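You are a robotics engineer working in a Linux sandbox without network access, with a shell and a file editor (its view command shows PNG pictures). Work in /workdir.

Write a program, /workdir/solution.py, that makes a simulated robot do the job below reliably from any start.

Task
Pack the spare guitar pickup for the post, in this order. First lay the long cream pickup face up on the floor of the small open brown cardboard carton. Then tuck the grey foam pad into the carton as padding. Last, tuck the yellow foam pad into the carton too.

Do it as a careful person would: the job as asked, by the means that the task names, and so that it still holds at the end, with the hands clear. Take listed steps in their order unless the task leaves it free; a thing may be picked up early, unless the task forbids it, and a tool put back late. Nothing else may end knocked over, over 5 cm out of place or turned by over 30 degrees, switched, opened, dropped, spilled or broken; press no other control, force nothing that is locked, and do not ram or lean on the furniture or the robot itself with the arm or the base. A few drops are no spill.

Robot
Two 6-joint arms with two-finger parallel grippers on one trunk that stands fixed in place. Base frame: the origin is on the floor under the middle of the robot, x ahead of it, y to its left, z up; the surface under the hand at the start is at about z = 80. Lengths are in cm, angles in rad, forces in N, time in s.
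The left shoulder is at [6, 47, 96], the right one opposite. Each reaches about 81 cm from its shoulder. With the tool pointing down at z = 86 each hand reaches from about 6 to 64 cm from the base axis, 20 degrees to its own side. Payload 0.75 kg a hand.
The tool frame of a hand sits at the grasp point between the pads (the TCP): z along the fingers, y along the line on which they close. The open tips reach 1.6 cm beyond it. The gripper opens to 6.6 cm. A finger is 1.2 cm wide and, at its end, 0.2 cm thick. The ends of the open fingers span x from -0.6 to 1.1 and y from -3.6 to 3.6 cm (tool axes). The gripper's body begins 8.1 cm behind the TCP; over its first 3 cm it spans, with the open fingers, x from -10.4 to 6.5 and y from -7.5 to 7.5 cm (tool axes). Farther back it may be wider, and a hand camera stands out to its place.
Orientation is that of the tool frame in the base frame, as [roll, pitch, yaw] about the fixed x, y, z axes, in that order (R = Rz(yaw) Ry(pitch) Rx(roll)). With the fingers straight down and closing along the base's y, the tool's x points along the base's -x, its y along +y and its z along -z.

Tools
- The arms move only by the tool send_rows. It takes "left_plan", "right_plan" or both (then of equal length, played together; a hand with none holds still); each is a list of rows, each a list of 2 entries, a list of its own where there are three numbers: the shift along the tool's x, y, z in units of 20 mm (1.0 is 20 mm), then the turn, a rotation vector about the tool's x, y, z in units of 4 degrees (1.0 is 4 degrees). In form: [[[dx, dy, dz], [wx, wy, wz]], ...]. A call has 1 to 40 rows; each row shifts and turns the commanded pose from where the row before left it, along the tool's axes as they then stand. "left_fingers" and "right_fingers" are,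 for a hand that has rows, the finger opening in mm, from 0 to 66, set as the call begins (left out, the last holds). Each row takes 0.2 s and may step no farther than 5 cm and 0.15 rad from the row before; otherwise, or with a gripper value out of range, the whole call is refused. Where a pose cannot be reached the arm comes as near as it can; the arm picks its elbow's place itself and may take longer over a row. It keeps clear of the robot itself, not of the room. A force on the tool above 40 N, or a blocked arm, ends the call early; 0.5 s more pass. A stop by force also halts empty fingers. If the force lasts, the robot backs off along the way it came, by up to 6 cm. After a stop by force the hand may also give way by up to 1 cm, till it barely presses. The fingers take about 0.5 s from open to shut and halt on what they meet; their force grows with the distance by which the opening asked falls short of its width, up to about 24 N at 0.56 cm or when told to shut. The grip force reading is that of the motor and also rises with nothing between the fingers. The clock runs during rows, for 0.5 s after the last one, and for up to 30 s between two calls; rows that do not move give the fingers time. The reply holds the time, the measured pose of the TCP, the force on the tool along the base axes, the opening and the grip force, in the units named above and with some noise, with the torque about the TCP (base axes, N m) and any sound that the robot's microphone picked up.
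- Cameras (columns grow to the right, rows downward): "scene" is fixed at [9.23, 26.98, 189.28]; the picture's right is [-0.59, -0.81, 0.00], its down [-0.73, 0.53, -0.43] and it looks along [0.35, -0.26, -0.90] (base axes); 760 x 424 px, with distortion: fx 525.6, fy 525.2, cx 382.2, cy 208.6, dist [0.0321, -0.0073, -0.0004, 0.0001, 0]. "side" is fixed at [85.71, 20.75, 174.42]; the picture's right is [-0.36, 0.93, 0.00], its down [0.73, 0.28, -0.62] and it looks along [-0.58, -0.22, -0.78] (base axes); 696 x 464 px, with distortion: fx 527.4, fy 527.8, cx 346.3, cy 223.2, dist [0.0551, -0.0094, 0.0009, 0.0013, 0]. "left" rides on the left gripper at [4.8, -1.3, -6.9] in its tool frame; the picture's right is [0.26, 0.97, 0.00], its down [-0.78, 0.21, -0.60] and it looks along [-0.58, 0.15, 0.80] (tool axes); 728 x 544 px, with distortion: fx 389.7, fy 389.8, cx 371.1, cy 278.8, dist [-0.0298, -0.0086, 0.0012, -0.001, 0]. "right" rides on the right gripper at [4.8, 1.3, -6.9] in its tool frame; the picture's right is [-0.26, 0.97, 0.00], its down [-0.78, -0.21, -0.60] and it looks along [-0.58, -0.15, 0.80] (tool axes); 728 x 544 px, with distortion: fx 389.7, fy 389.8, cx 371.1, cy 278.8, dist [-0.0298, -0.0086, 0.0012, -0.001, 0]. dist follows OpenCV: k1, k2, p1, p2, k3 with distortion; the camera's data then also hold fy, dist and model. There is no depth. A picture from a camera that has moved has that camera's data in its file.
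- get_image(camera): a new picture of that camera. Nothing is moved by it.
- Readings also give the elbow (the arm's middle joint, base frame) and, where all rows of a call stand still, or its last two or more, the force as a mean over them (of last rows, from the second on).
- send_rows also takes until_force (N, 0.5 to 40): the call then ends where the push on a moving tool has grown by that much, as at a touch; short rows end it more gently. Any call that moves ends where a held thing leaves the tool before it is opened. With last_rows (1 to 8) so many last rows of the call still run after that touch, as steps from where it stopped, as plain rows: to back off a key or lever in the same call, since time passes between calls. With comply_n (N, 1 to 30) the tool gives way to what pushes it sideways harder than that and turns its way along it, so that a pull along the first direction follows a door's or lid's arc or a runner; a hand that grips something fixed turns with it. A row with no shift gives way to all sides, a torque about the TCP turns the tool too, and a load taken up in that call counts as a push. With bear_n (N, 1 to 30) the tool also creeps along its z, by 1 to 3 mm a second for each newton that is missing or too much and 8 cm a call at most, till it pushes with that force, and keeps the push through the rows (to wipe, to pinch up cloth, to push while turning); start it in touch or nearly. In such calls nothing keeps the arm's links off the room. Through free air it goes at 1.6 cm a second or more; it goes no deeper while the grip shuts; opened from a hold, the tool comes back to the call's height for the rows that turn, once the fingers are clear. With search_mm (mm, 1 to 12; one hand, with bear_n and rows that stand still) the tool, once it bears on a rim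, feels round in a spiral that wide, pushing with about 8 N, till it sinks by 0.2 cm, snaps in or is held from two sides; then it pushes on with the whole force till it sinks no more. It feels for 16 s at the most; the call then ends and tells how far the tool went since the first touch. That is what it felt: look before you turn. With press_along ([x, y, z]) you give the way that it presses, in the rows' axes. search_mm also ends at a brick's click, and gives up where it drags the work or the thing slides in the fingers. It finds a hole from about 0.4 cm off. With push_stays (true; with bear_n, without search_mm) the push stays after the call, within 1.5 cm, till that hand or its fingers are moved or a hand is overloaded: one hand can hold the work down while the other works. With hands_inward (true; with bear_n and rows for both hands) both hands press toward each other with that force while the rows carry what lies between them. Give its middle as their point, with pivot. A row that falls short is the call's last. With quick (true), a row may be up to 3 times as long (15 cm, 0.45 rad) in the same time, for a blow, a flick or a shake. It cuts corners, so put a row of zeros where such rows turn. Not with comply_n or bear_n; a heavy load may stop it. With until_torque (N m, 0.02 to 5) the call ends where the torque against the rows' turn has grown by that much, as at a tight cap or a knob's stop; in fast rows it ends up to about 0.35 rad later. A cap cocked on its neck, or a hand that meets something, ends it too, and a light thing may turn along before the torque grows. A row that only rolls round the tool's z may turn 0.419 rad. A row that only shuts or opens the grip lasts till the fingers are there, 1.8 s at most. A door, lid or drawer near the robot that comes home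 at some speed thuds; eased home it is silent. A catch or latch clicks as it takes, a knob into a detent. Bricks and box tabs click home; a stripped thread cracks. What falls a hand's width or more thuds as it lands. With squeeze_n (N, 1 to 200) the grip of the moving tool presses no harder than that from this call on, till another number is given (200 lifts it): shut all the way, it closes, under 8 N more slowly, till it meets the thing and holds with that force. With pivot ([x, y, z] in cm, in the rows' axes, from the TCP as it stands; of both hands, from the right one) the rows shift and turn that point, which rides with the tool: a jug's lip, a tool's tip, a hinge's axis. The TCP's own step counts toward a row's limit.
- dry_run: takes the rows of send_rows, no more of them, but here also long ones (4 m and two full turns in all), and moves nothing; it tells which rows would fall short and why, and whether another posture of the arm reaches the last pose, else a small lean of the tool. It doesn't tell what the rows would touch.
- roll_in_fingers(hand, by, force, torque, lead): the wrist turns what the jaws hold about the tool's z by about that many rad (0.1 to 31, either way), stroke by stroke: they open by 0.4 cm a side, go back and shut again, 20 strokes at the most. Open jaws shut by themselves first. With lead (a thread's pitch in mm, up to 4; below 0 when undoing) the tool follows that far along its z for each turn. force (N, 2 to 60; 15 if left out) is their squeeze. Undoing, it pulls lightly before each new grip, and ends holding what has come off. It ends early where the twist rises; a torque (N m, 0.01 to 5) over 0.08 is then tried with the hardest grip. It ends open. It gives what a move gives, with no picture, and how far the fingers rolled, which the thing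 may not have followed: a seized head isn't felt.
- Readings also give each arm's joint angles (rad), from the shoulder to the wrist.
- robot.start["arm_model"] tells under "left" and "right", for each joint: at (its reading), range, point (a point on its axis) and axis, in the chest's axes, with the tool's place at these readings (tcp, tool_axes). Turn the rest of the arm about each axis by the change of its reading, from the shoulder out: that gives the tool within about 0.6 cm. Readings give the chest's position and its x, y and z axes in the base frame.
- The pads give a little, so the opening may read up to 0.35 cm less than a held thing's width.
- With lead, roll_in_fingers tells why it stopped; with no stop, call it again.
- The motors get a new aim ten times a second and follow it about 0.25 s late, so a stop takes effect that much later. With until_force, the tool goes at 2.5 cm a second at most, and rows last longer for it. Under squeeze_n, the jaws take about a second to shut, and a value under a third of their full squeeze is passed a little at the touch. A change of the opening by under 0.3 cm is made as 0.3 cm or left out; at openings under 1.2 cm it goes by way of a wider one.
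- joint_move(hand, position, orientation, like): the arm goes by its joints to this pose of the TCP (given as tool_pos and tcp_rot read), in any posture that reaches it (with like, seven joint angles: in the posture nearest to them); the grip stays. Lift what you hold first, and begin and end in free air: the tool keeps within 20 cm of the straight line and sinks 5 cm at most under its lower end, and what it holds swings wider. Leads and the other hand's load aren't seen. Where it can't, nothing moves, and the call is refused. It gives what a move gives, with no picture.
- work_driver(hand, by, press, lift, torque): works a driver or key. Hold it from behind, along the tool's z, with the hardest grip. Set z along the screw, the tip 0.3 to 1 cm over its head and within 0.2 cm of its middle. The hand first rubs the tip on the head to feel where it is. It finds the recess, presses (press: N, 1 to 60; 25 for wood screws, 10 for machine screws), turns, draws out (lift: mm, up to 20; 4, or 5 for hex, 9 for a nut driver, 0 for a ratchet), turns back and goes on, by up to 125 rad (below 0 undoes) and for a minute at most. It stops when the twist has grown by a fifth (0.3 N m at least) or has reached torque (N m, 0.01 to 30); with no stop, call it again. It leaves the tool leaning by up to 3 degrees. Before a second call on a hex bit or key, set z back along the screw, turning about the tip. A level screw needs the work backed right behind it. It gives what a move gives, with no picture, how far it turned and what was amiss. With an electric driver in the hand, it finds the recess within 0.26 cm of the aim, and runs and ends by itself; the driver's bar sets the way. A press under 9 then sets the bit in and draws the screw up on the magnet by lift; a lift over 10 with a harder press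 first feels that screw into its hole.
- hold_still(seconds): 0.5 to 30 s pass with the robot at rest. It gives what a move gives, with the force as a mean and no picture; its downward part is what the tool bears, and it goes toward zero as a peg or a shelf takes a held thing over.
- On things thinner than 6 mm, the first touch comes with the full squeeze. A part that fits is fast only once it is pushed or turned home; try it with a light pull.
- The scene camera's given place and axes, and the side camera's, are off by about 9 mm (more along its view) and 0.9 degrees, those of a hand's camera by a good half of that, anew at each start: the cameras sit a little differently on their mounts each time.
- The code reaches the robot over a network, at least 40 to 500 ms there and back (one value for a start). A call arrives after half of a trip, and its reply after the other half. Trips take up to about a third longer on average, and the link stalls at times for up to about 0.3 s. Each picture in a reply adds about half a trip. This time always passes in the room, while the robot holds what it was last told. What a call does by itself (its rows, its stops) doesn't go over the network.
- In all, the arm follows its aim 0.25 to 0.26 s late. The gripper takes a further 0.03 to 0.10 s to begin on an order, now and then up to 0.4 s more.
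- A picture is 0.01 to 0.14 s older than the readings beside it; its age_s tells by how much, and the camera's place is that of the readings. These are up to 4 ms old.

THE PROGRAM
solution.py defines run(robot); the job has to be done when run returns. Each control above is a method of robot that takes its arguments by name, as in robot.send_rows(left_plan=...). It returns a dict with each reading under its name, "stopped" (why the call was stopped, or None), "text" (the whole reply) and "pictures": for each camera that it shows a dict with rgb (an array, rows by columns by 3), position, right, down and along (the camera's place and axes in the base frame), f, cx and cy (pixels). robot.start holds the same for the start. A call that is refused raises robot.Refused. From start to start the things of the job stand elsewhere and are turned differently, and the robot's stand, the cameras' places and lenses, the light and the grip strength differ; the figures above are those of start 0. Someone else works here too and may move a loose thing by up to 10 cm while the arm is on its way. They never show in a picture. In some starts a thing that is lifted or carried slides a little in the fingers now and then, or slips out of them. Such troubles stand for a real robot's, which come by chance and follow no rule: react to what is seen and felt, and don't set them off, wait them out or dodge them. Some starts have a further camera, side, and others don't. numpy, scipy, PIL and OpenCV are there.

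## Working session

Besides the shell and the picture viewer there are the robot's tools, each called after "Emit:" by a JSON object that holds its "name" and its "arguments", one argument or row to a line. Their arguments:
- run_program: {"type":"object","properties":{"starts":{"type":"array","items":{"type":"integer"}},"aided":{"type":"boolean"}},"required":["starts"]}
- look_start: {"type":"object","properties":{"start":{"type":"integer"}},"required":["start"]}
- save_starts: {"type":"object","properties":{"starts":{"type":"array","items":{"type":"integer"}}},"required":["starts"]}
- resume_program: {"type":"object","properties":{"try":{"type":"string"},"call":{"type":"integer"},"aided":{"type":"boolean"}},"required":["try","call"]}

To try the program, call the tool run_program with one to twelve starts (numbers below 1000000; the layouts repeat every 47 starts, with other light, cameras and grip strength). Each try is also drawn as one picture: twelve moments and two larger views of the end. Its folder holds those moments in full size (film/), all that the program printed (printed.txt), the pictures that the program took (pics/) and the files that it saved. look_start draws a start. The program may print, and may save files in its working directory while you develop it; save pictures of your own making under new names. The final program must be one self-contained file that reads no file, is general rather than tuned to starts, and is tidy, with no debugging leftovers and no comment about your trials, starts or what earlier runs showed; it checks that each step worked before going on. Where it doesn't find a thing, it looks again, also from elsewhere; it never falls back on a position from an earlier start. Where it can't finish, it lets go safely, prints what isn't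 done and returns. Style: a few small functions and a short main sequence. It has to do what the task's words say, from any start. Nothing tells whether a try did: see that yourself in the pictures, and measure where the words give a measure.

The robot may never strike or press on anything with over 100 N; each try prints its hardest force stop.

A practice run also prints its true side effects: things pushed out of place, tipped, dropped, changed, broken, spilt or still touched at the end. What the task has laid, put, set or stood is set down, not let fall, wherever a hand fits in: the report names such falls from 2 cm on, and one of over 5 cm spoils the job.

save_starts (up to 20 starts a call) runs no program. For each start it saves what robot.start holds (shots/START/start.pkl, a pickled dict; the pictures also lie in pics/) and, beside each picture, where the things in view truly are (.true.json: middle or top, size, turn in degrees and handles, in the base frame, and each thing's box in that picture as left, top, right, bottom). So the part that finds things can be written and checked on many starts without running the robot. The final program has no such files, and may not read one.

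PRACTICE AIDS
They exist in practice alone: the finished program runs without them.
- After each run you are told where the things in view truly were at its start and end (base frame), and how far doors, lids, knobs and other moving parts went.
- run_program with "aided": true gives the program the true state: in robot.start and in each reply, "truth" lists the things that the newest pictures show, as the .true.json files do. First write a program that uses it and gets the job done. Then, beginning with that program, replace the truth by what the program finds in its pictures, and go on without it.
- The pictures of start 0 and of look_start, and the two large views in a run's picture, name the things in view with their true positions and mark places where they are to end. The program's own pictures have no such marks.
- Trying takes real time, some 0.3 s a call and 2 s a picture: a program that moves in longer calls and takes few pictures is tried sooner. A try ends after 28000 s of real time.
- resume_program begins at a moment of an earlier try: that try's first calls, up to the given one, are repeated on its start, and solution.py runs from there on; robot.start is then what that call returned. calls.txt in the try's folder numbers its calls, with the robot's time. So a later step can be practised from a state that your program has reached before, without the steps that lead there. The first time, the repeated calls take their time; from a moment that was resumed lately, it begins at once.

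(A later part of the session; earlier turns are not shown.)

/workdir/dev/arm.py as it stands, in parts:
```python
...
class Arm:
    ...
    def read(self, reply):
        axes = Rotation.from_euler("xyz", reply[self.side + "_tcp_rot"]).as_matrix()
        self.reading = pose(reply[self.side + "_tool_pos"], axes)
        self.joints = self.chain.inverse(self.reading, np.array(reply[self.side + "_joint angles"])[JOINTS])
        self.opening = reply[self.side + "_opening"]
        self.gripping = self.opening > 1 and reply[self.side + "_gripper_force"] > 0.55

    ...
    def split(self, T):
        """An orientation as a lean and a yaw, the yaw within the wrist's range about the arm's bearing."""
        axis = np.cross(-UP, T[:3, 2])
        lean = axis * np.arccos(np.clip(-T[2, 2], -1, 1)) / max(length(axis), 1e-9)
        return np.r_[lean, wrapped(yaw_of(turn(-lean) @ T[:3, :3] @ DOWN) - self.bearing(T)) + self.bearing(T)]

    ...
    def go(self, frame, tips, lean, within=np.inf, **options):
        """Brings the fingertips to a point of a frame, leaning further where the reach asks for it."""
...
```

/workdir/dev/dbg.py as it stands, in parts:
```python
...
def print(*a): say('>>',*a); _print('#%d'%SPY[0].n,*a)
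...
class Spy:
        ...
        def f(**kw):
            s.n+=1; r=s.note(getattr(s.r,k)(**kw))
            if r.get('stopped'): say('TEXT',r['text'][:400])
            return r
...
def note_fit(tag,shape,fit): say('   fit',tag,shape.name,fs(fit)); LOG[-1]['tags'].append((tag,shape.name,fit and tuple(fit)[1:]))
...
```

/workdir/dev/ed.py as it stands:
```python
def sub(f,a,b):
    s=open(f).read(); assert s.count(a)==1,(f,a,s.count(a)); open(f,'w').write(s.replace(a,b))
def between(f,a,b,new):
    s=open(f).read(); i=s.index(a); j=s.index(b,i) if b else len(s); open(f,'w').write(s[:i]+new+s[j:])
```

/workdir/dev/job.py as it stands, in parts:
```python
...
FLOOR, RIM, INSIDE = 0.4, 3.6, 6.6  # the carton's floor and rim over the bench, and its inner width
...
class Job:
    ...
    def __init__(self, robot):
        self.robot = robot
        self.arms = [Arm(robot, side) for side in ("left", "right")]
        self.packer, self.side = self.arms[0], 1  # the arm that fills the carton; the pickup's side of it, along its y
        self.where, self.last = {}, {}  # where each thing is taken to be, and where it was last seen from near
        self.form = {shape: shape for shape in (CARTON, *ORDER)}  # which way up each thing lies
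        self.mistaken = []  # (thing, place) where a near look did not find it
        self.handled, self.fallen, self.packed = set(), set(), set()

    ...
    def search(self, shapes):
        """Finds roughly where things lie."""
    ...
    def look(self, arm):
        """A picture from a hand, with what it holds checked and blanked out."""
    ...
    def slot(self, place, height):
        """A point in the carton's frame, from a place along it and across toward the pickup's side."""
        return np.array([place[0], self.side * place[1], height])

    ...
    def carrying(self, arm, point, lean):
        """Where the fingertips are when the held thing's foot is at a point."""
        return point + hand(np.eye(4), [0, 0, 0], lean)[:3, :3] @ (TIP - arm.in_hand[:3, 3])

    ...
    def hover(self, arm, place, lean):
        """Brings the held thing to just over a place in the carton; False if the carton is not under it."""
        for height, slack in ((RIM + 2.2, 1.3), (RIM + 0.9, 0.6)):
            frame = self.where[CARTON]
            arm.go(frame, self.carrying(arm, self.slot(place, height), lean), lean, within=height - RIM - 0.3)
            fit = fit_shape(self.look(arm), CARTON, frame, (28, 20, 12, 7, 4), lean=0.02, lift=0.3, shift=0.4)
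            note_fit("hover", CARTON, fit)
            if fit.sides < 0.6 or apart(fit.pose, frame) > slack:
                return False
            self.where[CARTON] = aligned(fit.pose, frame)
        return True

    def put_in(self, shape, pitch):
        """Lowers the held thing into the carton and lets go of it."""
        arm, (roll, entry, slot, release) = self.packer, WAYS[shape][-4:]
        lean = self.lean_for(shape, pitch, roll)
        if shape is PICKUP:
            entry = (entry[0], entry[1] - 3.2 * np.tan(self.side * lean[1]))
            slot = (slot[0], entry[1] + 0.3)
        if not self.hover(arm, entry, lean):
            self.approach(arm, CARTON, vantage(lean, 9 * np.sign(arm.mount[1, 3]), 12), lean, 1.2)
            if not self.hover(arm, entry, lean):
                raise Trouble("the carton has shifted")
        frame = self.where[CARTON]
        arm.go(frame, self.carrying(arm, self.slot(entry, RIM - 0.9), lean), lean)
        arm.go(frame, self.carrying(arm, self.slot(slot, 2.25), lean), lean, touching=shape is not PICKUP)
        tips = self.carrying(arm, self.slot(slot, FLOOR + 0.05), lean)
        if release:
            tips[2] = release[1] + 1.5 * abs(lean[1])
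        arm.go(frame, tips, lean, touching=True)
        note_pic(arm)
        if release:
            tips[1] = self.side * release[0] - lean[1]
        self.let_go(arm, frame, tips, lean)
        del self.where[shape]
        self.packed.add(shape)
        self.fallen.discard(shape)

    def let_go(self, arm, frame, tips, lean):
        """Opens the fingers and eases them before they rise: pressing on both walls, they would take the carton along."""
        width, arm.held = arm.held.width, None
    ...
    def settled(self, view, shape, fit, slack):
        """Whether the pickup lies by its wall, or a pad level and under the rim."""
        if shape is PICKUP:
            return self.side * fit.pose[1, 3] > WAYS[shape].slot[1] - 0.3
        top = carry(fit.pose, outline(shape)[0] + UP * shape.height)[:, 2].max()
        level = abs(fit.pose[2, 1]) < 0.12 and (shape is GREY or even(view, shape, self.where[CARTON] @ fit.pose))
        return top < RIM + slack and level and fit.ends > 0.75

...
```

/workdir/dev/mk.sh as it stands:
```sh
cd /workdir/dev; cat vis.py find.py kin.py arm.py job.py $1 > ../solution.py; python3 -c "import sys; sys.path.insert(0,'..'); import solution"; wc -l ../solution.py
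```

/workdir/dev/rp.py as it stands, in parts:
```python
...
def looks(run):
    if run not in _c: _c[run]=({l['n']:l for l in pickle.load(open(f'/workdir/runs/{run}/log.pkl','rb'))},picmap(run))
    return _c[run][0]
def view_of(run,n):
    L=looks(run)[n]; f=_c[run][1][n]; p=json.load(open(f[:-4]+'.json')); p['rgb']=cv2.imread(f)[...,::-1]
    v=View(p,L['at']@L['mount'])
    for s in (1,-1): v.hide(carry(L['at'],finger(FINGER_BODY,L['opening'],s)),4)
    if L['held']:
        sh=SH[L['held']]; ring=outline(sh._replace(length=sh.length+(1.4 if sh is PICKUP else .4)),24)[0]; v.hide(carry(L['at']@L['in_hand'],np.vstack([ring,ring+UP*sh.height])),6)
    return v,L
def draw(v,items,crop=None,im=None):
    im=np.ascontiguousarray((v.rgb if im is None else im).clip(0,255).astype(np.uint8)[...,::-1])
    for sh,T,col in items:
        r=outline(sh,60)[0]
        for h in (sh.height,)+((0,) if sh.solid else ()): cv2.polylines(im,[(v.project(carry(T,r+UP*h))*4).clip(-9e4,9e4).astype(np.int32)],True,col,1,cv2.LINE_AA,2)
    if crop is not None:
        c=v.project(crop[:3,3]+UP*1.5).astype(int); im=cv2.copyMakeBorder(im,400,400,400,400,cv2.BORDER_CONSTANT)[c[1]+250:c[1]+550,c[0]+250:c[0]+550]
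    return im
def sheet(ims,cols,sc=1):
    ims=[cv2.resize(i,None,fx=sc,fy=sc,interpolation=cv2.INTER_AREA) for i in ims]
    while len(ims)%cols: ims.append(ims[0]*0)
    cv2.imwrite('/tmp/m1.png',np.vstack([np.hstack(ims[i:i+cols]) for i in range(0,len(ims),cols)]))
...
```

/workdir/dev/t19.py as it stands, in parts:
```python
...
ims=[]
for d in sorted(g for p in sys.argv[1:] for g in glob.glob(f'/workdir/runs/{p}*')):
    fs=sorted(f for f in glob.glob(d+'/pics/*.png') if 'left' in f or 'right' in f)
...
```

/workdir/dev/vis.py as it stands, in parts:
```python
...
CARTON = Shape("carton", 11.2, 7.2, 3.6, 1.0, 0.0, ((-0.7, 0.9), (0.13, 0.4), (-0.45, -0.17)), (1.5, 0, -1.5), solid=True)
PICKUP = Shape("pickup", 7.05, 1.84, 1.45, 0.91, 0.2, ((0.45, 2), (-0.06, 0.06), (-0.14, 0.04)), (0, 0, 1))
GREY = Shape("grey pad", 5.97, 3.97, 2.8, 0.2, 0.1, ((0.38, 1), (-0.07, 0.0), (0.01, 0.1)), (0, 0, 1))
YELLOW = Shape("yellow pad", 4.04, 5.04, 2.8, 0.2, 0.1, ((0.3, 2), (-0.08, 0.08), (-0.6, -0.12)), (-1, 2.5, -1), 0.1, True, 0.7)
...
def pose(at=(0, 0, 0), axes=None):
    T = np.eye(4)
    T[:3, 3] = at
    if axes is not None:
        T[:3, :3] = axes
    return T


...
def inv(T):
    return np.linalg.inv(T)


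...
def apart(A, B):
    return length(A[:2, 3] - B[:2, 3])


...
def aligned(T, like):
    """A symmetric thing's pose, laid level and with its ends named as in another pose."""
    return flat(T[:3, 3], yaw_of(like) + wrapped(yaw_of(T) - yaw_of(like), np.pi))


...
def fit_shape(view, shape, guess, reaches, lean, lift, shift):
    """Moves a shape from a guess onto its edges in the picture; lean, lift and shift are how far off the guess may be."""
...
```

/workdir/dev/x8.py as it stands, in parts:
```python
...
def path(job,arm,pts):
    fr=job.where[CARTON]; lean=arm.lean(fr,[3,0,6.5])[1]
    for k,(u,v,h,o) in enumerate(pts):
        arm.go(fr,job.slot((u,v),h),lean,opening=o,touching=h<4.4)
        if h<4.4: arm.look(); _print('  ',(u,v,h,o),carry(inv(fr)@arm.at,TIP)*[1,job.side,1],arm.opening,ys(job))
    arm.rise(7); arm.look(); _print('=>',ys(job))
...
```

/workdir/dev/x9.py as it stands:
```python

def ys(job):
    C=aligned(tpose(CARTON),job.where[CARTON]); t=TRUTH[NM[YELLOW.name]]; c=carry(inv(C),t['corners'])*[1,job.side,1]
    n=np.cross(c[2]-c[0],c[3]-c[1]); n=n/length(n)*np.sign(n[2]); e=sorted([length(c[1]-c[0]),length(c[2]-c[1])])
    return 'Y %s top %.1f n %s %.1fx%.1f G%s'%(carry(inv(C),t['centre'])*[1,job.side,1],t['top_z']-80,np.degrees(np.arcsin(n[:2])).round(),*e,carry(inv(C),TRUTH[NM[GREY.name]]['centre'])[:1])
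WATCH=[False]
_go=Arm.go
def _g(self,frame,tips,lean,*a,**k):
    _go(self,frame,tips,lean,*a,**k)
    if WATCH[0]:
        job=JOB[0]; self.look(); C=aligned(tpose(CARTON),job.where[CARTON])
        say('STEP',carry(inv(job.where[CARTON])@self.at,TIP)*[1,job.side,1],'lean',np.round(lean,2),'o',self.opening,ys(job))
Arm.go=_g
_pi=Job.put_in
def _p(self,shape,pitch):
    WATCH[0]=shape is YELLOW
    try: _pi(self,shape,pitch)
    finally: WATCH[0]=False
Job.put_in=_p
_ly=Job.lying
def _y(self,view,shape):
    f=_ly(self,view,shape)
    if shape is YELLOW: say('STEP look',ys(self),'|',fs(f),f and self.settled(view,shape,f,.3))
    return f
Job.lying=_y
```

```bash
cd /workdir/runs; for d in $(ls -d 034_*); do echo $d; grep STEP $d/log.txt | cut -c1-190; done
```

```text
034_start38
#91 t107 STEP [ 2.81 -0.04  7.6 ] lean [0.   0.24] o 3.62 Y [ 2.1  -0.24  6.9 ] top 8.6 n [-1. -8.] 3.5x4.7 G[-2.18]
#94 t109 STEP [2.92 0.14 6.25] lean [0.   0.24] o 3.62 Y [2.06 0.08 5.9 ] top 7.6 n [-1. -8.] 3.5x4.7 G[-2.18]
#97 t111 STEP [2.94 0.   4.44] lean [0.   0.24] o 3.64 Y [ 2.1  -0.01  4.2 ] top 6.0 n [ 1. -8.] 3.5x4.6 G[-2.18]
#99 t112 STEP [ 3.17 -0.61  3.97] lean [0.   0.24] o 3.64 Y [ 2.4  -0.65  3.8 ] top 5.6 n [ 5. -9.] 3.5x4.7 G[-2.13]
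#101 t113 STEP [ 3.18 -0.54  3.61] lean [0.   0.24] o 3.64 Y [ 2.36 -0.56  3.5 ] top 5.4 n [  3. -10.] 3.4x4.6 G[-2.22]
#104 t115 STEP [ 3.05 -0.81  3.45] lean [0.   0.24] o 6.03 Y [ 2.98 -0.71  2.5 ] top 4.7 n [11. -2.] 4.1x4.5 G[-2.27]
#108 t119 STEP [ 3.24 -0.3   6.52] lean [0.   0.24] o 5.63 Y [ 2.98 -0.71  2.5 ] top 4.7 n [11. -2.] 4.1x4.5 G[-2.27]
#111 t122 STEP look Y [ 2.98 -0.71  2.5 ] top 4.7 n [11. -2.] 4.1x4.5 G[-2.27] | [ 2.17 -0.67  1.  ] yaw -1 tilt 4.9 e0.86 s0.81 seen1.00 False
#118 t132 STEP look Y [ 3.11 -0.76  2.5 ] top 4.6 n [ 9. -1.] 4.1x4.5 G[-2.09] | [ 2.13 -0.73  1.02] yaw -1 tilt 9.7 e0.89 s0.78 seen1.00 False
#125 t143 STEP look Y [ 2.97 -0.93  1.9 ] top 3.5 n [-13.  -2.] 3.7x4.5 G[-2.14] | [ 2.19 -1.03  1.2 ] yaw -0 tilt 8.6 e0.92 s1.00 seen1.00 False
#132 t152 STEP look Y [ 2.93 -0.84  1.8 ] top 3.2 n [2. 2.] 3.6x4.5 G[-2.18] | [ 2.26 -1.04  1.16] yaw 1 tilt 3.2 e0.97 s1.00 seen1.00 False
034_start39
#140 t200 STEP [ 3.23 -0.06  7.44] lean [ 0.21 -0.24] o 3.47 Y [ 3.19 -0.32  7.1 ] top 8.9 n [-1. -8.] 3.4x4.7 G[-2.26]
#143 t202 STEP [ 3.37 -0.17  6.55] lean [ 0.21 -0.24] o 3.47 Y [ 3.32 -0.35  6.2 ] top 7.9 n [-1. -8.] 3.3x4.6 G[-2.26]
#146 t205 STEP [2.81 0.15 3.55] lean [ 0.21 -0.24] o 3.47 Y [ 2.8  -0.09  3.3 ] top 5.0 n [ 2. -9.] 3.3x4.7 G[-2.26]
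#148 t207 STEP [ 3.59 -0.3   4.32] lean [ 0.21 -0.24] o 3.47 Y [ 3.33 -0.29  3.9 ] top 5.7 n [-0. -9.] 3.3x4.6 G[-2.24]
#150 t209 STEP [ 3.26 -0.36  3.3 ] lean [ 0.21 -0.24] o 3.47 Y [ 3.03 -0.37  3.  ] top 4.7 n [  2. -10.] 3.4x4.7 G[-2.24]
#153 t211 STEP [ 3.27 -0.68  3.77] lean [ 0.21 -0.24] o 5.99 Y [ 3.24 -0.76  2.8 ] top 4.5 n [-13.  -5.] 3.9x4.5 G[-2.23]
#157 t215 STEP [ 2.29 -0.22  5.67] lean [ 0.21 -0.24] o 5.68 Y [ 3.24 -0.76  2.8 ] top 4.5 n [-13.  -5.] 3.9x4.5 G[-2.23]
#160 t218 STEP look Y [ 3.24 -0.76  2.8 ] top 4.5 n [-13.  -5.] 3.9x4.5 G[-2.23] | [3.44 0.56 1.3 ] yaw 0 tilt 19.7 e0.95 s0.85 seen1.00 False
#167 t230 STEP look Y [ 3.15 -0.81  2.  ] top 3.7 n [17.  0.] 4.1x4.5 G[-2.2] | [3.39 0.8  0.69] yaw -1 tilt 12.2 e0.97 s1.00 seen1.00 True
```

```bash
cd /workdir/runs; awk '/== survey yellow/{f=1} f' 034_start38/log.txt | grep -v "  [lr] to\|STEP" | head -24 | cut -c1-200; grep "rec carton" 034_start38/log.txt | head -3 | cut -c1-120; grep "lying" 034_start38/log.txt | cut -c1-150 | head -4
```

```text
#75 t84 == survey yellow pad
#77 t86    fit rec carton [32.38 19.61 80.5 ] yaw -21 tilt 0.0 e1.00 s1.00 seen1.00 col0.81
#77 t86 == fetch yellow pad
#79 t89    fit rec yellow pad [45.89  8.85 80.45] yaw 50 tilt 0.5 e0.86 s0.93 seen1.00 col1.00
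#79 t89 == pick_up left yellow pad 
#81 t95    fit rec yellow pad [45.91  8.8  80.36] yaw -129 tilt 0.5 e1.00 s1.00 seen1.00 col0.91
#83 t97    fit rec yellow pad [45.96  8.83 80.36] yaw -129 tilt 0.5 e1.00 s1.00 seen1.00 col0.59
#85 t98    fit rec yellow pad [46.01  8.8  80.35] yaw -128 tilt 0.4 e1.00 s1.00 seen0.94 col0.60
#87 t100    hold yellow pad [-0.05  0.16  0.3 ] [ 1. -0.  0.] e0.97 s0.24 col0.51 in_hand [0.29 0.   3.35] true [0.46 0.14 2.1 ] 
#89 t102    hold yellow pad [ 0.01  0.26 -0.11] [ 1. -1. -0.] e0.90 s0.44 col0.32 in_hand [0.29 0.   3.35] true [0.43 0.15 2.49] 
#89 t102 == put_in yellow pad 
#89 t102 == hover left  
#92 t107    hold yellow pad [ 0.03  0.06 -0.08] [-2. -4. -1.] e0.82 s1.00 col0.99 in_hand [0.29 0.   3.35] true [0.71 0.38 2.74] 
#92 t107    fit hover carton [32.42 19.72 80.88] yaw -20 tilt 0.2 e0.00 s1.00 seen0.23
#95 t109    hold yellow pad [ 0.01  0.09 -0.02] [ 0. -4.  0.] e0.87 s0.94 col0.99 in_hand [0.29 0.   3.35] true [0.82 0.4  2.87] 
#95 t109    fit hover carton [32.43 19.74 80.94] yaw -19 tilt 0.4 e0.00 s1.00 seen0.23
#102 t113    pic o 3.64 TRUTH carton [32.9 19.9] -25 z81.8 | pick [-1.06  2.27] z81.1 yaw0 top81.9 0 | grey [-2.22 -1.15] z81.8 yaw-6 top83.3  | yell [ 2.36 -0.56] z83.5 yaw-2 top85.4  
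#102 t113 == let_go left   
#105 t115    pic o 6.03 TRUTH carton [32.9 19.9] -25 z81.8 | pick [-1.06  2.27] z81.1 yaw0 top81.9 0 | grey [-2.27 -1.06] z81.8 yaw-5 top83.2  | yell [ 2.98 -0.71] z82.5 yaw-2 top84.7  
#109 t119    pic o 5.63 TRUTH carton [32.9 19.9] -25 z81.8 | pick [-1.06  2.27] z81.1 yaw0 top81.9 0 | grey [-2.27 -1.06] z81.8 yaw-5 top83.2  | yell [ 2.98 -0.71] z82.5 yaw-2 top84.7  
#109 t119 == survey yellow pad
#111 t122    fit rec carton [32.35 19.57 80.51] yaw -21 tilt 0.1 e1.00 s1.00 seen1.00 col0.75
#111 t122    fit rec yellow pad [34.14 18.17 81.5 ] yaw -22 tilt 4.9 e0.86 s0.81 seen1.00 col1.00
#111 t122    lying yellow pad (array([ 2.17, -0.67,  1.  ]), array([-5.,  2.])) droop [6.26 2.03 0.  ] TRUTH carton [32.9 19.9] -25 z81.8 | pick [-1.06  2.27] z81.1 yaw0 top81.9 0 | grey [-2.27 -1.06]
#6 t9    fit rec carton [31.8  19.06 80.02] yaw -19 tilt 6.0 e1.00 s1.00 seen1.00 col1.00
#8 t11    fit rec carton [32.78 19.77 80.37] yaw -18 tilt 1.6 e1.00 s1.00 seen1.00 col0.99
#35 t41    fit rec carton [32.64 20.03 80.45] yaw -19 tilt 0.7 e1.00 s1.00 seen1.00 col0.94
#35 t41    lying pickup (array([-1.14,  0.16,  0.49]), array([-1.,  1.])) droop [6.   2.06 0.  ] TRUTH carton [33.2 20.5] -23 z81.8 | pick [-1.06  0.2
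#44 t54    lying pickup (array([-1.04,  2.31,  0.31]), array([1., 1.])) droop [5.98 2.23 0.  ] TRUTH carton [33.1 20.1] -24 z81.8 | pick [-1.11  2.24]
#75 t84    lying grey pad (array([-2.21, -1.07,  0.33]), array([-0., -0.])) droop [6.26 2.03 0.  ] TRUTH carton [32.9 19.9] -25 z81.8 | pick [-1.06  2
#111 t122    lying yellow pad (array([ 2.17, -0.67,  1.  ]), array([-5.,  2.])) droop [6.26 2.03 0.  ] TRUTH carton [32.9 19.9] -25 z81.8 | pick [-1.0
```

```bash
cd /workdir/runs; python3 - <<'E'
import glob,re
for d in sorted(glob.glob('01[89]_*')+glob.glob('02[02]_*')+glob.glob('034_*')+glob.glob('013_*')):
    L=open(d+'/log.txt').read().split('\n'); i=[k for k,l in enumerate(L) if '== put_in yellow' in l]
    if not i: continue
    L=L[i[-1]:]; pic=[l for l in L if 'pic o' in l and 'yell' in l]
    if not pic: continue
    m=re.search(r'grey \[(.*?)\].*yell \[(.*?)\] z(\S+) yaw(\S+) top(\S+)',pic[0]); e=re.search(r'yell \[(.*?)\] z(\S+) yaw(\S+) top(\S+)',[l for l in L if 'lying yellow' in l][-1])
    ly=[re.search(r'z(\S+) yaw\S+ top(\S+)',l[l.index('| yell'):]).group(2) for l in L if 'lying yellow' in l]
    print(d,'grey u',m[1].split()[0],'yel',m[2],m[3],[re.search(r' e(\S+) s',l)[1] for l in L if 'hover carton' in l],'tops',ly)
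E
```

```text
013_start10 grey u -2.1 yel  2.83 -0.62 82.7 ['0.00', '0.00'] tops ['85.9', '83.9']
013_start12 grey u -1.76 yel  3.12 -0.79 82.9 ['0.00', '0.00'] tops ['85.9', '85.1', '83.8', '83.2']
013_start16 grey u -2.18 yel  2.84 -0.6  82.3 ['0.80', '0.40'] tops ['84.8', '83.4']
013_start7 grey u -2.16 yel  3.28 -0.51 82.7 ['0.00', '0.00'] tops ['84.9', '83.2']
013_start8 grey u -2.23 yel  3.04 -0.66 82.6 ['0.80', '0.00'] tops ['84.7', '83.3']
013_start9 grey u -2.03 yel  3.29 -0.32 82.3 ['0.00', '0.00'] tops ['84.5', '83.7']
018_start14 grey u -2.09 yel  3.19 -0.32 82.5 ['0.00', '0.00'] tops ['84.6', '83.5']
018_start15 grey u -2.15 yel  3.27 -0.46 83.4 ['0.00', '0.00'] tops ['84.6', '83.6', '83.3']
018_start17 grey u -2.02 yel  3.14 -0.6  82.8 ['0.00', '0.00'] tops ['85.0', '83.4']
018_start18 grey u -2.1 yel  3.28 -0.68 82.6 ['0.00', '0.00'] tops ['84.5', '83.3']
018_start19 grey u -2.21 yel  3.1  -0.77 82.6 ['0.00', '0.00'] tops ['84.7', '83.3']
018_start20 grey u -2.23 yel  3.23 -0.68 82.2 ['0.00', '0.00'] tops ['84.5', '83.4']
018_start21 grey u -2.14 yel  3.14 -0.65 82.6 ['0.40', '0.00'] tops ['85.3', '83.3']
018_start22 grey u -2.06 yel  3.09 -0.78 83.0 ['0.00', '0.00'] tops ['85.0', '83.4']
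019_start23 grey u -2.28 yel  3.03 -0.7  82.8 ['0.00', '0.00'] tops ['85.0', '83.6']
019_start24 grey u -2.2 yel  3.08 -0.78 82.5 ['0.00', '0.00'] tops ['84.6', '83.4']
019_start25 grey u -1.57 yel  3.43 -0.51 83.4 ['0.00', '0.00'] tops ['84.8', '83.6']
019_start26 grey u -2.01 yel  3.27 -0.62 82.7 ['0.00', '0.00'] tops ['84.5', '83.8', '83.5', '83.6']
019_start27 grey u -2.23 yel  3.19 -0.41 82.5 ['1.00', '0.00'] tops ['84.4', '83.4']
019_start28 grey u -2.23 yel  2.96 -0.7  82.5 ['0.00', '0.00'] tops ['84.7', '83.3']
019_start29 grey u -2.3 yel  3.2 -0.7 82.6 ['0.60', '0.00'] tops ['84.5', '83.5']
019_start30 grey u -2.17 yel  3.14 -0.71 82.6 ['0.00', '0.00'] tops ['84.8', '83.3']
020_start16 grey u -2.26 yel  3.12 -0.75 83.1 ['0.00', '0.00'] tops ['85.2', '83.4']
020_start18 grey u -2.13 yel  3.1  -0.63 83.3 ['0.00', '0.00'] tops ['85.3', '83.3']
020_start27 grey u -2.25 yel  3.09 -0.36 82.9 ['1.00', '0.00'] tops ['85.0', '83.4']
020_start31 grey u -2.01 yel  3.14 -0.84 83.2 ['0.00', '0.00'] tops ['85.3', '83.6', '83.7', '83.8']
020_start32 grey u -2.28 yel  3.04 -0.66 83.1 ['0.20', '0.00'] tops ['85.0', '83.8', '83.2']
020_start33 grey u -2.25 yel  3.16 -0.81 83.2 ['0.00', '0.00'] tops ['85.3', '83.4']
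022_start2 grey u -1.41 yel 2.78 0.08 87.2 [] tops ['85.7', '85.5', '84.8', '84.7', '84.7']
022_start4 grey u -2.23 yel  3.29 -0.34 86.2 [] tops ['84.8', '84.6', '84.5', '84.6', '84.6', '84.6']
034_start38 grey u -2.22 yel  2.36 -0.56 83.5 ['0.00', '0.00'] tops ['84.7', '84.6', '83.5', '83.2']
034_start39 grey u -2.24 yel  3.03 -0.37 83.0 ['0.00', '0.00'] tops ['84.5', '83.7']
```

```bash
cd /workdir/runs; python3 - <<'E'
import glob,re,numpy as np
for d in sorted(glob.glob('01[89]_*')+glob.glob('020_*')+glob.glob('034_*')):
    L=open(d+'/log.txt').read().split('\n'); out=[]; cur=None; y=None
    for l in L:
        m=re.search(r'fit (rec|hover) carton \[(.*?)\] yaw (\S+) tilt \S+ e(\S+)',l)
        if '== put_in' in l: cur=l.split('put_in')[1].strip()[:4]
        if m:
            p=np.array(m[2].split(),float); a=np.radians(float(m[3]))
            if m[1]=='rec': s,sa=p,a
            else:
                dd=p-s; out.append((cur,dd[0]*np.cos(a)+dd[1]*np.sin(a),float(m[4]),dd[2]))
        if cur=='yell' and y is None and 'pic o' in l and 'yell [' in l: y=float(re.search(r'yell \[ *(\S+)',l)[1])
    last={o[0]:o for o in out}
    print(d[4:],' '.join('%s %.2f(e%.1f z%.1f)'%o for o in last.values()),'y err %.2f'%(y-3.2))
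E
grep -B1 -A12 "put_in yellow" 034_start38/log.txt | grep " l to" | cut -c1-120;  grep -A3 "survey yellow" 034_start38/log.txt | grep " l to" | head -1| cut -c1-120
```

```text
start14 pick -0.03(e1.0 z0.0) grey 0.04(e1.0 z0.1) yell 0.23(e0.0 z0.0) y err -0.01
start15 pick -0.20(e1.0 z-0.0) grey 0.00(e1.0 z0.1) yell 0.00(e0.0 z-0.1) y err 0.07
start17 pick -0.22(e0.8 z-0.1) grey -0.37(e0.4 z-0.1) yell -0.07(e0.0 z-0.0) y err -0.06
start18 pick -0.13(e1.0 z0.3) grey 0.58(e1.0 z0.3) yell 0.01(e0.0 z0.2) y err 0.08
start19 pick -0.04(e1.0 z0.0) grey 0.00(e1.0 z0.0) yell -0.01(e0.0 z0.0) y err -0.10
start20 pick -0.09(e0.6 z-0.1) grey -0.14(e1.0 z-0.1) yell -0.21(e0.0 z-0.0) y err 0.03
start21 pick -0.11(e0.6 z0.4) grey -0.24(e0.2 z-0.2) yell -0.23(e0.0 z-0.1) y err -0.06
start22 pick -0.19(e1.0 z0.2) grey -0.25(e1.0 z0.2) yell 0.00(e0.0 z0.0) y err -0.11
start23 pick -0.12(e1.0 z-0.0) grey -0.00(e1.0 z0.0) yell -0.00(e0.0 z0.3) y err -0.17
start24 pick -0.08(e1.0 z-0.0) grey -0.04(e1.0 z0.1) yell 0.00(e0.0 z0.0) y err -0.12
start25 pick -0.20(e1.0 z0.0) grey -0.06(e1.0 z-0.1) yell -0.01(e0.0 z-0.5) y err 0.23
start26 pick 0.08(e1.0 z0.0) grey 0.03(e1.0 z0.0) yell 0.11(e0.0 z0.1) y err 0.07
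start27 pick -0.08(e1.0 z0.1) grey -0.03(e1.0 z0.1) yell -0.26(e0.0 z-0.3) y err -0.01
start28 pick -0.23(e1.0 z-0.0) grey 0.02(e1.0 z0.0) yell 0.00(e0.0 z0.0) y err -0.24
start29 pick -0.25(e1.0 z0.1) grey -0.18(e1.0 z-0.1) yell -0.08(e0.0 z-0.2) y err 0.00
start30 pick -0.12(e1.0 z0.1) grey 0.07(e0.8 z-0.0) yell 0.00(e0.0 z0.0) y err -0.06
start16 pick -0.50(e0.0 z0.1) grey -0.21(e0.4 z-0.1) yell -0.17(e0.0 z-0.1) y err -0.08
start18 pick -0.22(e1.0 z0.3) grey 0.05(e0.9 z0.1) yell -0.22(e0.0 z0.3) y err -0.10
start27 pick -0.06(e1.0 z0.2) grey -0.25(e1.0 z0.1) yell -0.25(e0.0 z-0.2) y err -0.11
start31 pick -0.46(e0.8 z0.2) grey 0.05(e1.0 z0.3) yell 0.00(e0.0 z0.1) y err -0.06
start32 pick -0.17(e1.0 z-0.1) grey -0.13(e1.0 z0.1) yell -0.09(e0.0 z0.0) y err -0.16
start33 pick 0.48(e1.0 z0.2) grey 0.10(e1.0 z0.2) yell 0.17(e0.0 z0.2) y err -0.04
start38 pick 0.25(e1.0 z0.1) grey 0.16(e1.0 z0.1) yell 0.00(e0.0 z0.4) y err -0.84
start39 pick -0.08(e0.6 z0.0) grey -0.29(e0.2 z0.1) yell -0.00(e0.0 z-0.1) y err -0.17
#90 t107    l to [35.12 18.5  88.  ] err [-0.12  0.09  0.1 ] rot 0.8 tilt 14 F [ 14. -10.  -2.] o 3.62 2.2
#93 t109    l to [35.17 18.66 87.08] err [0.04 0.21 0.05] rot 0.9 tilt 14 F [ 0. -1.  5.] o 3.62 2.1
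#96 t111    l to [35.18 18.69 85.34] err [0.01 0.08 0.04] rot 0.3 tilt 14 F [ 3. -1.  6.] o 3.64 2.5
#98 t112    l to [35.21 18.15 84.89] err [ 0.01 -0.04  0.02] rot 0.4 tilt 14 F [-6.  6.  3.] o 3.64 2.3
#76 t86    l to [30.06 20.49 91.45] err [-0.11 -0.21  0.1 ] rot 0.3 tilt 0 F [ 2. -1. -6.] o 6.55 0.0
```

```bash
cd /workdir/dev; cat > t20.py <<'E'
from rp import *
ims=[]
for run,n in [('034_start38',92),('034_start38',95),('034_start39',144)]:
    n=min((k for k in looks(run) if any(t[0]=='hover' for t in looks(run)[k]['tags'])),key=lambda k:abs(k-n))
    v,L=view_of(run,n); C=L['where']['carton']
    G=[t[2] for k in sorted(looks(run)) if k<n for t in looks(run)[k]['tags'] if t[0]=='lying' and t[1]==GREY.name][-1]
    P=[t[2] for k in sorted(looks(run)) if k<n for t in looks(run)[k]['tags'] if t[0]=='lying' and t[1]==PICKUP.name][-1]
    ims.append(draw(v,[(CARTON,C,(0,0,255)),(GREY,C@G,(255,0,0)),(PICKUP,C@P,(255,0,255)),(YELLOW,L['at']@L['in_hand'],(0,255,0))])[:400,130:600])
sheet(ims,3,1)
E
python3 t20.py
```

```text
(no output)
```

View /tmp/m1.png

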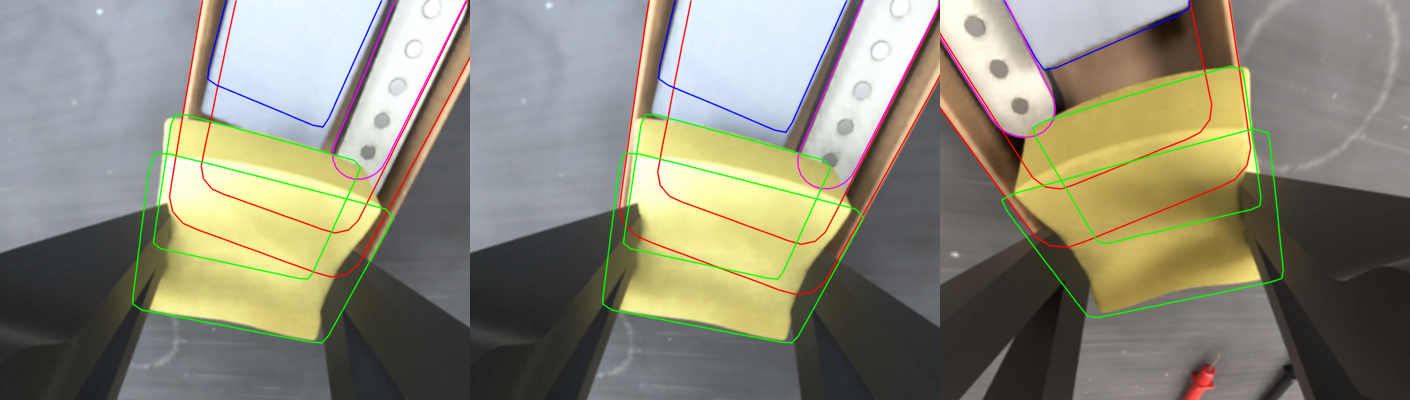

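```bash
cd /workdir/dev; cat > t21.py <<'E'
from rp import *
import re
for d in sorted(g for p in sys.argv[1:] for g in glob.glob(f'/workdir/runs/{p}*')):
    run=os.path.basename(d); K=looks(run); o=''
    ns=[k for k in sorted(K) if K[k]['held']==YELLOW.name and any(t[0]=='hover' for t in K[k]['tags'])][-2:]
    if not ns: continue
    for n in ns:
        v,L=view_of(run,n); f=[t[2] for t in L['tags'] if t[0]=='hover'][0]; C=aligned(f[0],L['where']['carton'])
        G=[t[2] for k in sorted(K) if k<n for t in K[k]['tags'] if t[0]=='lying' and t[1]==GREY.name][-1]
        g=fit_shape(v,GREY,C@G,(40,28,20,12,7,4),lean=.02,lift=.15,shift=.8); dd=(inv(C)@g.pose)[:3,3]-G[:3,3]
        o+=' | du %5.2f dv %5.2f dz %5.2f e%.2f s%.2f'%(*dd,g.ends,g.sides)
    T=open(d+'/log.txt').read(); m=re.search(r'pic o.*yell \[ *(\S+)',T[T.rindex('put_in yellow'):])
    print(run[4:],o,'| y err',m and round(float(m[1])-3.2,2))
E
python3 t21.py 018_ 019_ 020_ 034_ 027_
```

```text
start14  | du -0.05 dv  0.03 dz  0.02 e1.00 s1.00 | du -0.05 dv  0.05 dz  0.02 e0.20 s1.00 | y err -0.01
start15  | du -0.35 dv -0.04 dz  0.01 e1.00 s1.00 | du -0.32 dv -0.03 dz  0.03 e1.00 s1.00 | y err 0.07
start17  | du  0.00 dv -0.01 dz  0.04 e1.00 s1.00 | du -0.01 dv -0.01 dz  0.06 e1.00 s1.00 | y err -0.06
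start18  | du -0.16 dv -0.08 dz -0.19 e1.00 s1.00 | du -0.26 dv  0.14 dz  0.25 e0.96 s0.97 | y err 0.08
start19  | du -0.04 dv -0.01 dz  0.08 e1.00 s1.00 | du -0.06 dv -0.02 dz  0.09 e1.00 s1.00 | y err -0.1
start20  | du  0.10 dv -0.02 dz  0.02 e1.00 s1.00 | du  0.11 dv -0.06 dz -0.04 e1.00 s1.00 | y err 0.03
start21  | du  0.00 dv  0.00 dz  0.00 e0.00 s0.00 | du  0.07 dv  0.15 dz -0.10 e1.00 s1.00 | y err -0.06
start22  | du -0.09 dv  0.01 dz -0.01 e1.00 s1.00 | du -0.08 dv  0.01 dz -0.00 e1.00 s1.00 | y err -0.11
start23  | du  0.08 dv -0.03 dz  0.02 e1.00 s1.00 | du  0.06 dv -0.02 dz  0.01 e1.00 s1.00 | y err -0.17
start24  | du -0.05 dv  0.03 dz -0.00 e1.00 s1.00 | du -0.05 dv  0.03 dz  0.02 e1.00 s1.00 | y err -0.12
start25  | du -0.39 dv -0.02 dz  0.03 e1.00 s1.00 | du -0.45 dv -0.01 dz  0.05 e1.00 s1.00 | y err 0.23
start26  | du  0.13 dv -0.04 dz -0.07 e1.00 s1.00 | du  0.13 dv -0.02 dz -0.05 e0.00 s1.00 | y err 0.07
start27  | du -0.09 dv  0.04 dz  0.00 e1.00 s1.00 | du -0.13 dv  0.03 dz  0.02 e1.00 s1.00 | y err -0.01
start28  | du  0.04 dv -0.02 dz -0.02 e1.00 s1.00 | du  0.03 dv -0.02 dz -0.01 e1.00 s1.00 | y err -0.24
start29  | du -0.05 dv  0.03 dz -0.01 e1.00 s1.00 | du -0.05 dv  0.04 dz -0.01 e1.00 s1.00 | y err 0.0
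start30  | du  0.01 dv -0.01 dz  0.06 e1.00 s1.00 | du  0.00 dv -0.02 dz  0.06 e1.00 s1.00 | y err -0.06
start16  | du -0.04 dv -0.02 dz  0.05 e1.00 s1.00 | du -0.03 dv -0.03 dz  0.06 e1.00 s1.00 | y err -0.08
start18  | du  0.03 dv -0.08 dz -0.21 e1.00 s1.00 | du -0.46 dv  0.24 dz  0.42 e0.00 s0.97 | y err -0.1
start27  | du -0.08 dv  0.05 dz -0.07 e1.00 s1.00 | du -0.10 dv  0.07 dz -0.09 e1.00 s1.00 | y err -0.11
start31  | du -0.05 dv  0.03 dz  0.02 e1.00 s1.00 | du -0.06 dv  0.01 dz  0.02 e1.00 s1.00 | y err -0.06
start32  | du -0.00 dv -0.02 dz  0.03 e1.00 s1.00 | du  0.03 dv -0.02 dz  0.06 e1.00 s1.00 | y err -0.16
start33  | du  0.10 dv  0.06 dz -0.06 e1.00 s1.00 | du  0.09 dv  0.03 dz -0.03 e1.00 s1.00 | y err -0.04
start54  | du -0.06 dv  0.02 dz  0.07 e1.00 s1.00 | du -0.08 dv  0.00 dz  0.07 e1.00 s1.00 | y err None
start55  | du -0.04 dv  0.01 dz  0.10 e1.00 s1.00 | du -0.08 dv  0.01 dz  0.17 e1.00 s1.00 | y err None
start56  | du -0.43 dv -0.06 dz -0.05 e1.00 s1.00 | du -0.48 dv -0.04 dz -0.03 e1.00 s1.00 | y err None
start57  | du -0.00 dv  0.00 dz  0.06 e0.00 s1.00 | du  0.05 dv  0.00 dz  0.06 e0.00 s1.00 | y err None
start59  | du  0.01 dv -0.01 dz -0.01 e0.00 s1.00 | du -0.00 dv -0.02 dz -0.00 e0.00 s1.00 | y err None
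start61  | du -0.01 dv  0.03 dz -0.03 e1.00 s1.00 | du -0.03 dv  0.04 dz -0.05 e1.00 s1.00 | y err None
start62  | du -0.34 dv -0.00 dz  0.07 e1.00 s1.00 | du -0.33 dv  0.01 dz  0.10 e1.00 s1.00 | y err None
start63  | du  0.09 dv -0.03 dz -0.00 e1.00 s1.00 | du  0.17 dv -0.06 dz -0.01 e1.00 s0.74 | y err None
start64  | du  0.05 dv -0.01 dz  0.03 e1.00 s1.00 | du  0.00 dv -0.01 dz  0.06 e1.00 s1.00 | y err None
start65  | du  0.07 dv -0.01 dz -0.02 e1.00 s1.00 | du  0.10 dv -0.02 dz -0.02 e1.00 s0.98 | y err None
start38  | du  0.55 dv  0.02 dz -0.05 e0.00 s1.00 | du  0.62 dv  0.02 dz -0.06 e0.00 s1.00 | y err -0.84
start39  | du -0.12 dv -0.01 dz -0.02 e1.00 s1.00 | du -0.09 dv -0.01 dz -0.00 e1.00 s1.00 | y err -0.17
```

```bash
cd /workdir/dev; python3 - <<'E'
from ed import *
sub('job.py','''        for height, slack in ((RIM + 2.2, 1.3), (RIM + 0.9, 0.6)):
            frame = self.where[CARTON]
            arm.go(frame, self.carrying(arm, self.slot(place, height), lean), lean, within=height - RIM - 0.3)
            fit = fit_shape(self.look(arm), CARTON, frame, (28, 20, 12, 7, 4), lean=0.02, lift=0.3, shift=0.4)
            note_fit("hover", CARTON, fit)
            if fit.sides < 0.6 or apart(fit.pose, frame) > slack:
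                return False
            self.where[CARTON] = aligned(fit.pose, frame)
        return True
''','''        for height, beyond, slack in ((RIM + 2.2, 0.9 * (arm.held is YELLOW), 1.3), (RIM + 0.9, 0, 0.6)):
            frame, foot = self.where[CARTON], self.slot((place[0] + beyond, place[1]), height)
            arm.go(frame, self.carrying(arm, foot, lean), lean, within=height - RIM - 0.3)
            view = self.look(arm)
            fit = fit_shape(view, CARTON, frame, (28, 20, 12, 7, 4), lean=0.02, lift=0.3, shift=0.4)
            note_fit("hover", CARTON, fit)
            if fit.sides < 0.6 or apart(fit.pose, frame) > slack:
                return False
            self.where[CARTON] = aligned(fit.pose, frame)
            if arm.held is YELLOW:
                self.sight_on(view, GREY)
        return True

    def sight_on(self, view, shape):
        """Corrects the carton's place along its length by the end of a thing in it, for when its own ends are hidden."""
        frame, resting = self.where[CARTON], self.resting[shape]
        fit = fit_shape(view, shape, frame @ resting, (40, 28, 20, 12, 7, 4), lean=0.02, lift=0.15, shift=0.8)
        note_fit("sight", shape, fit._replace(pose=inv(frame @ resting) @ fit.pose))
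        if min(fit.ends, fit.sides) > 0.7:
            self.where[CARTON] = frame @ pose([(inv(frame) @ fit.pose - resting)[0, 3], 0, 0])
''')
sub('job.py','''        self.mistaken = []''','''        self.resting = {}  # where things were seen to lie, in the carton's frame
        self.mistaken = []''')
sub('job.py','''        self.packed.add(shape)
        dropped = shape is PICKUP and shape in self.fallen and count < 3
        if fit and not dropped and self.settled(view, shape, fit, 0.3 * max(count, 1)):
''','''        self.packed.add(shape)
        self.resting[shape] = fit and fit.pose
        dropped = shape is PICKUP and shape in self.fallen and count < 3
        if fit and not dropped and self.settled(view, shape, fit, 0.3 * np.clip(count, 1, 3)):
''')
E
sed -i 's/^WATCH=\[False\]/WATCH=[False]; STEPS=False/; s/WATCH\[0\]=shape is YELLOW/WATCH[0]=STEPS and shape is YELLOW/' x9.py
cat > s2.py <<'E'
import glob,re,sys,os
for d in sorted(g for p in sys.argv[1:] for g in glob.glob(f'/workdir/runs/{p}*')):
    T=open(d+'/log.txt').read(); T=T[T.rindex('put_in yellow'):]
    m=re.search(r'pic o.*grey \[ *(\S+).*yell \[(.*?)\] z(\S+)',T)
    print(os.path.basename(d),re.findall(r'sight grey pad \[ *(\S+).* (e\S+)',T),m and m.groups(),re.findall(r'STEP look Y.*?top (\S+)',T))
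E
sh mk.sh "dbg.py x9.py"
```

```text
1181 ../solution.py
```

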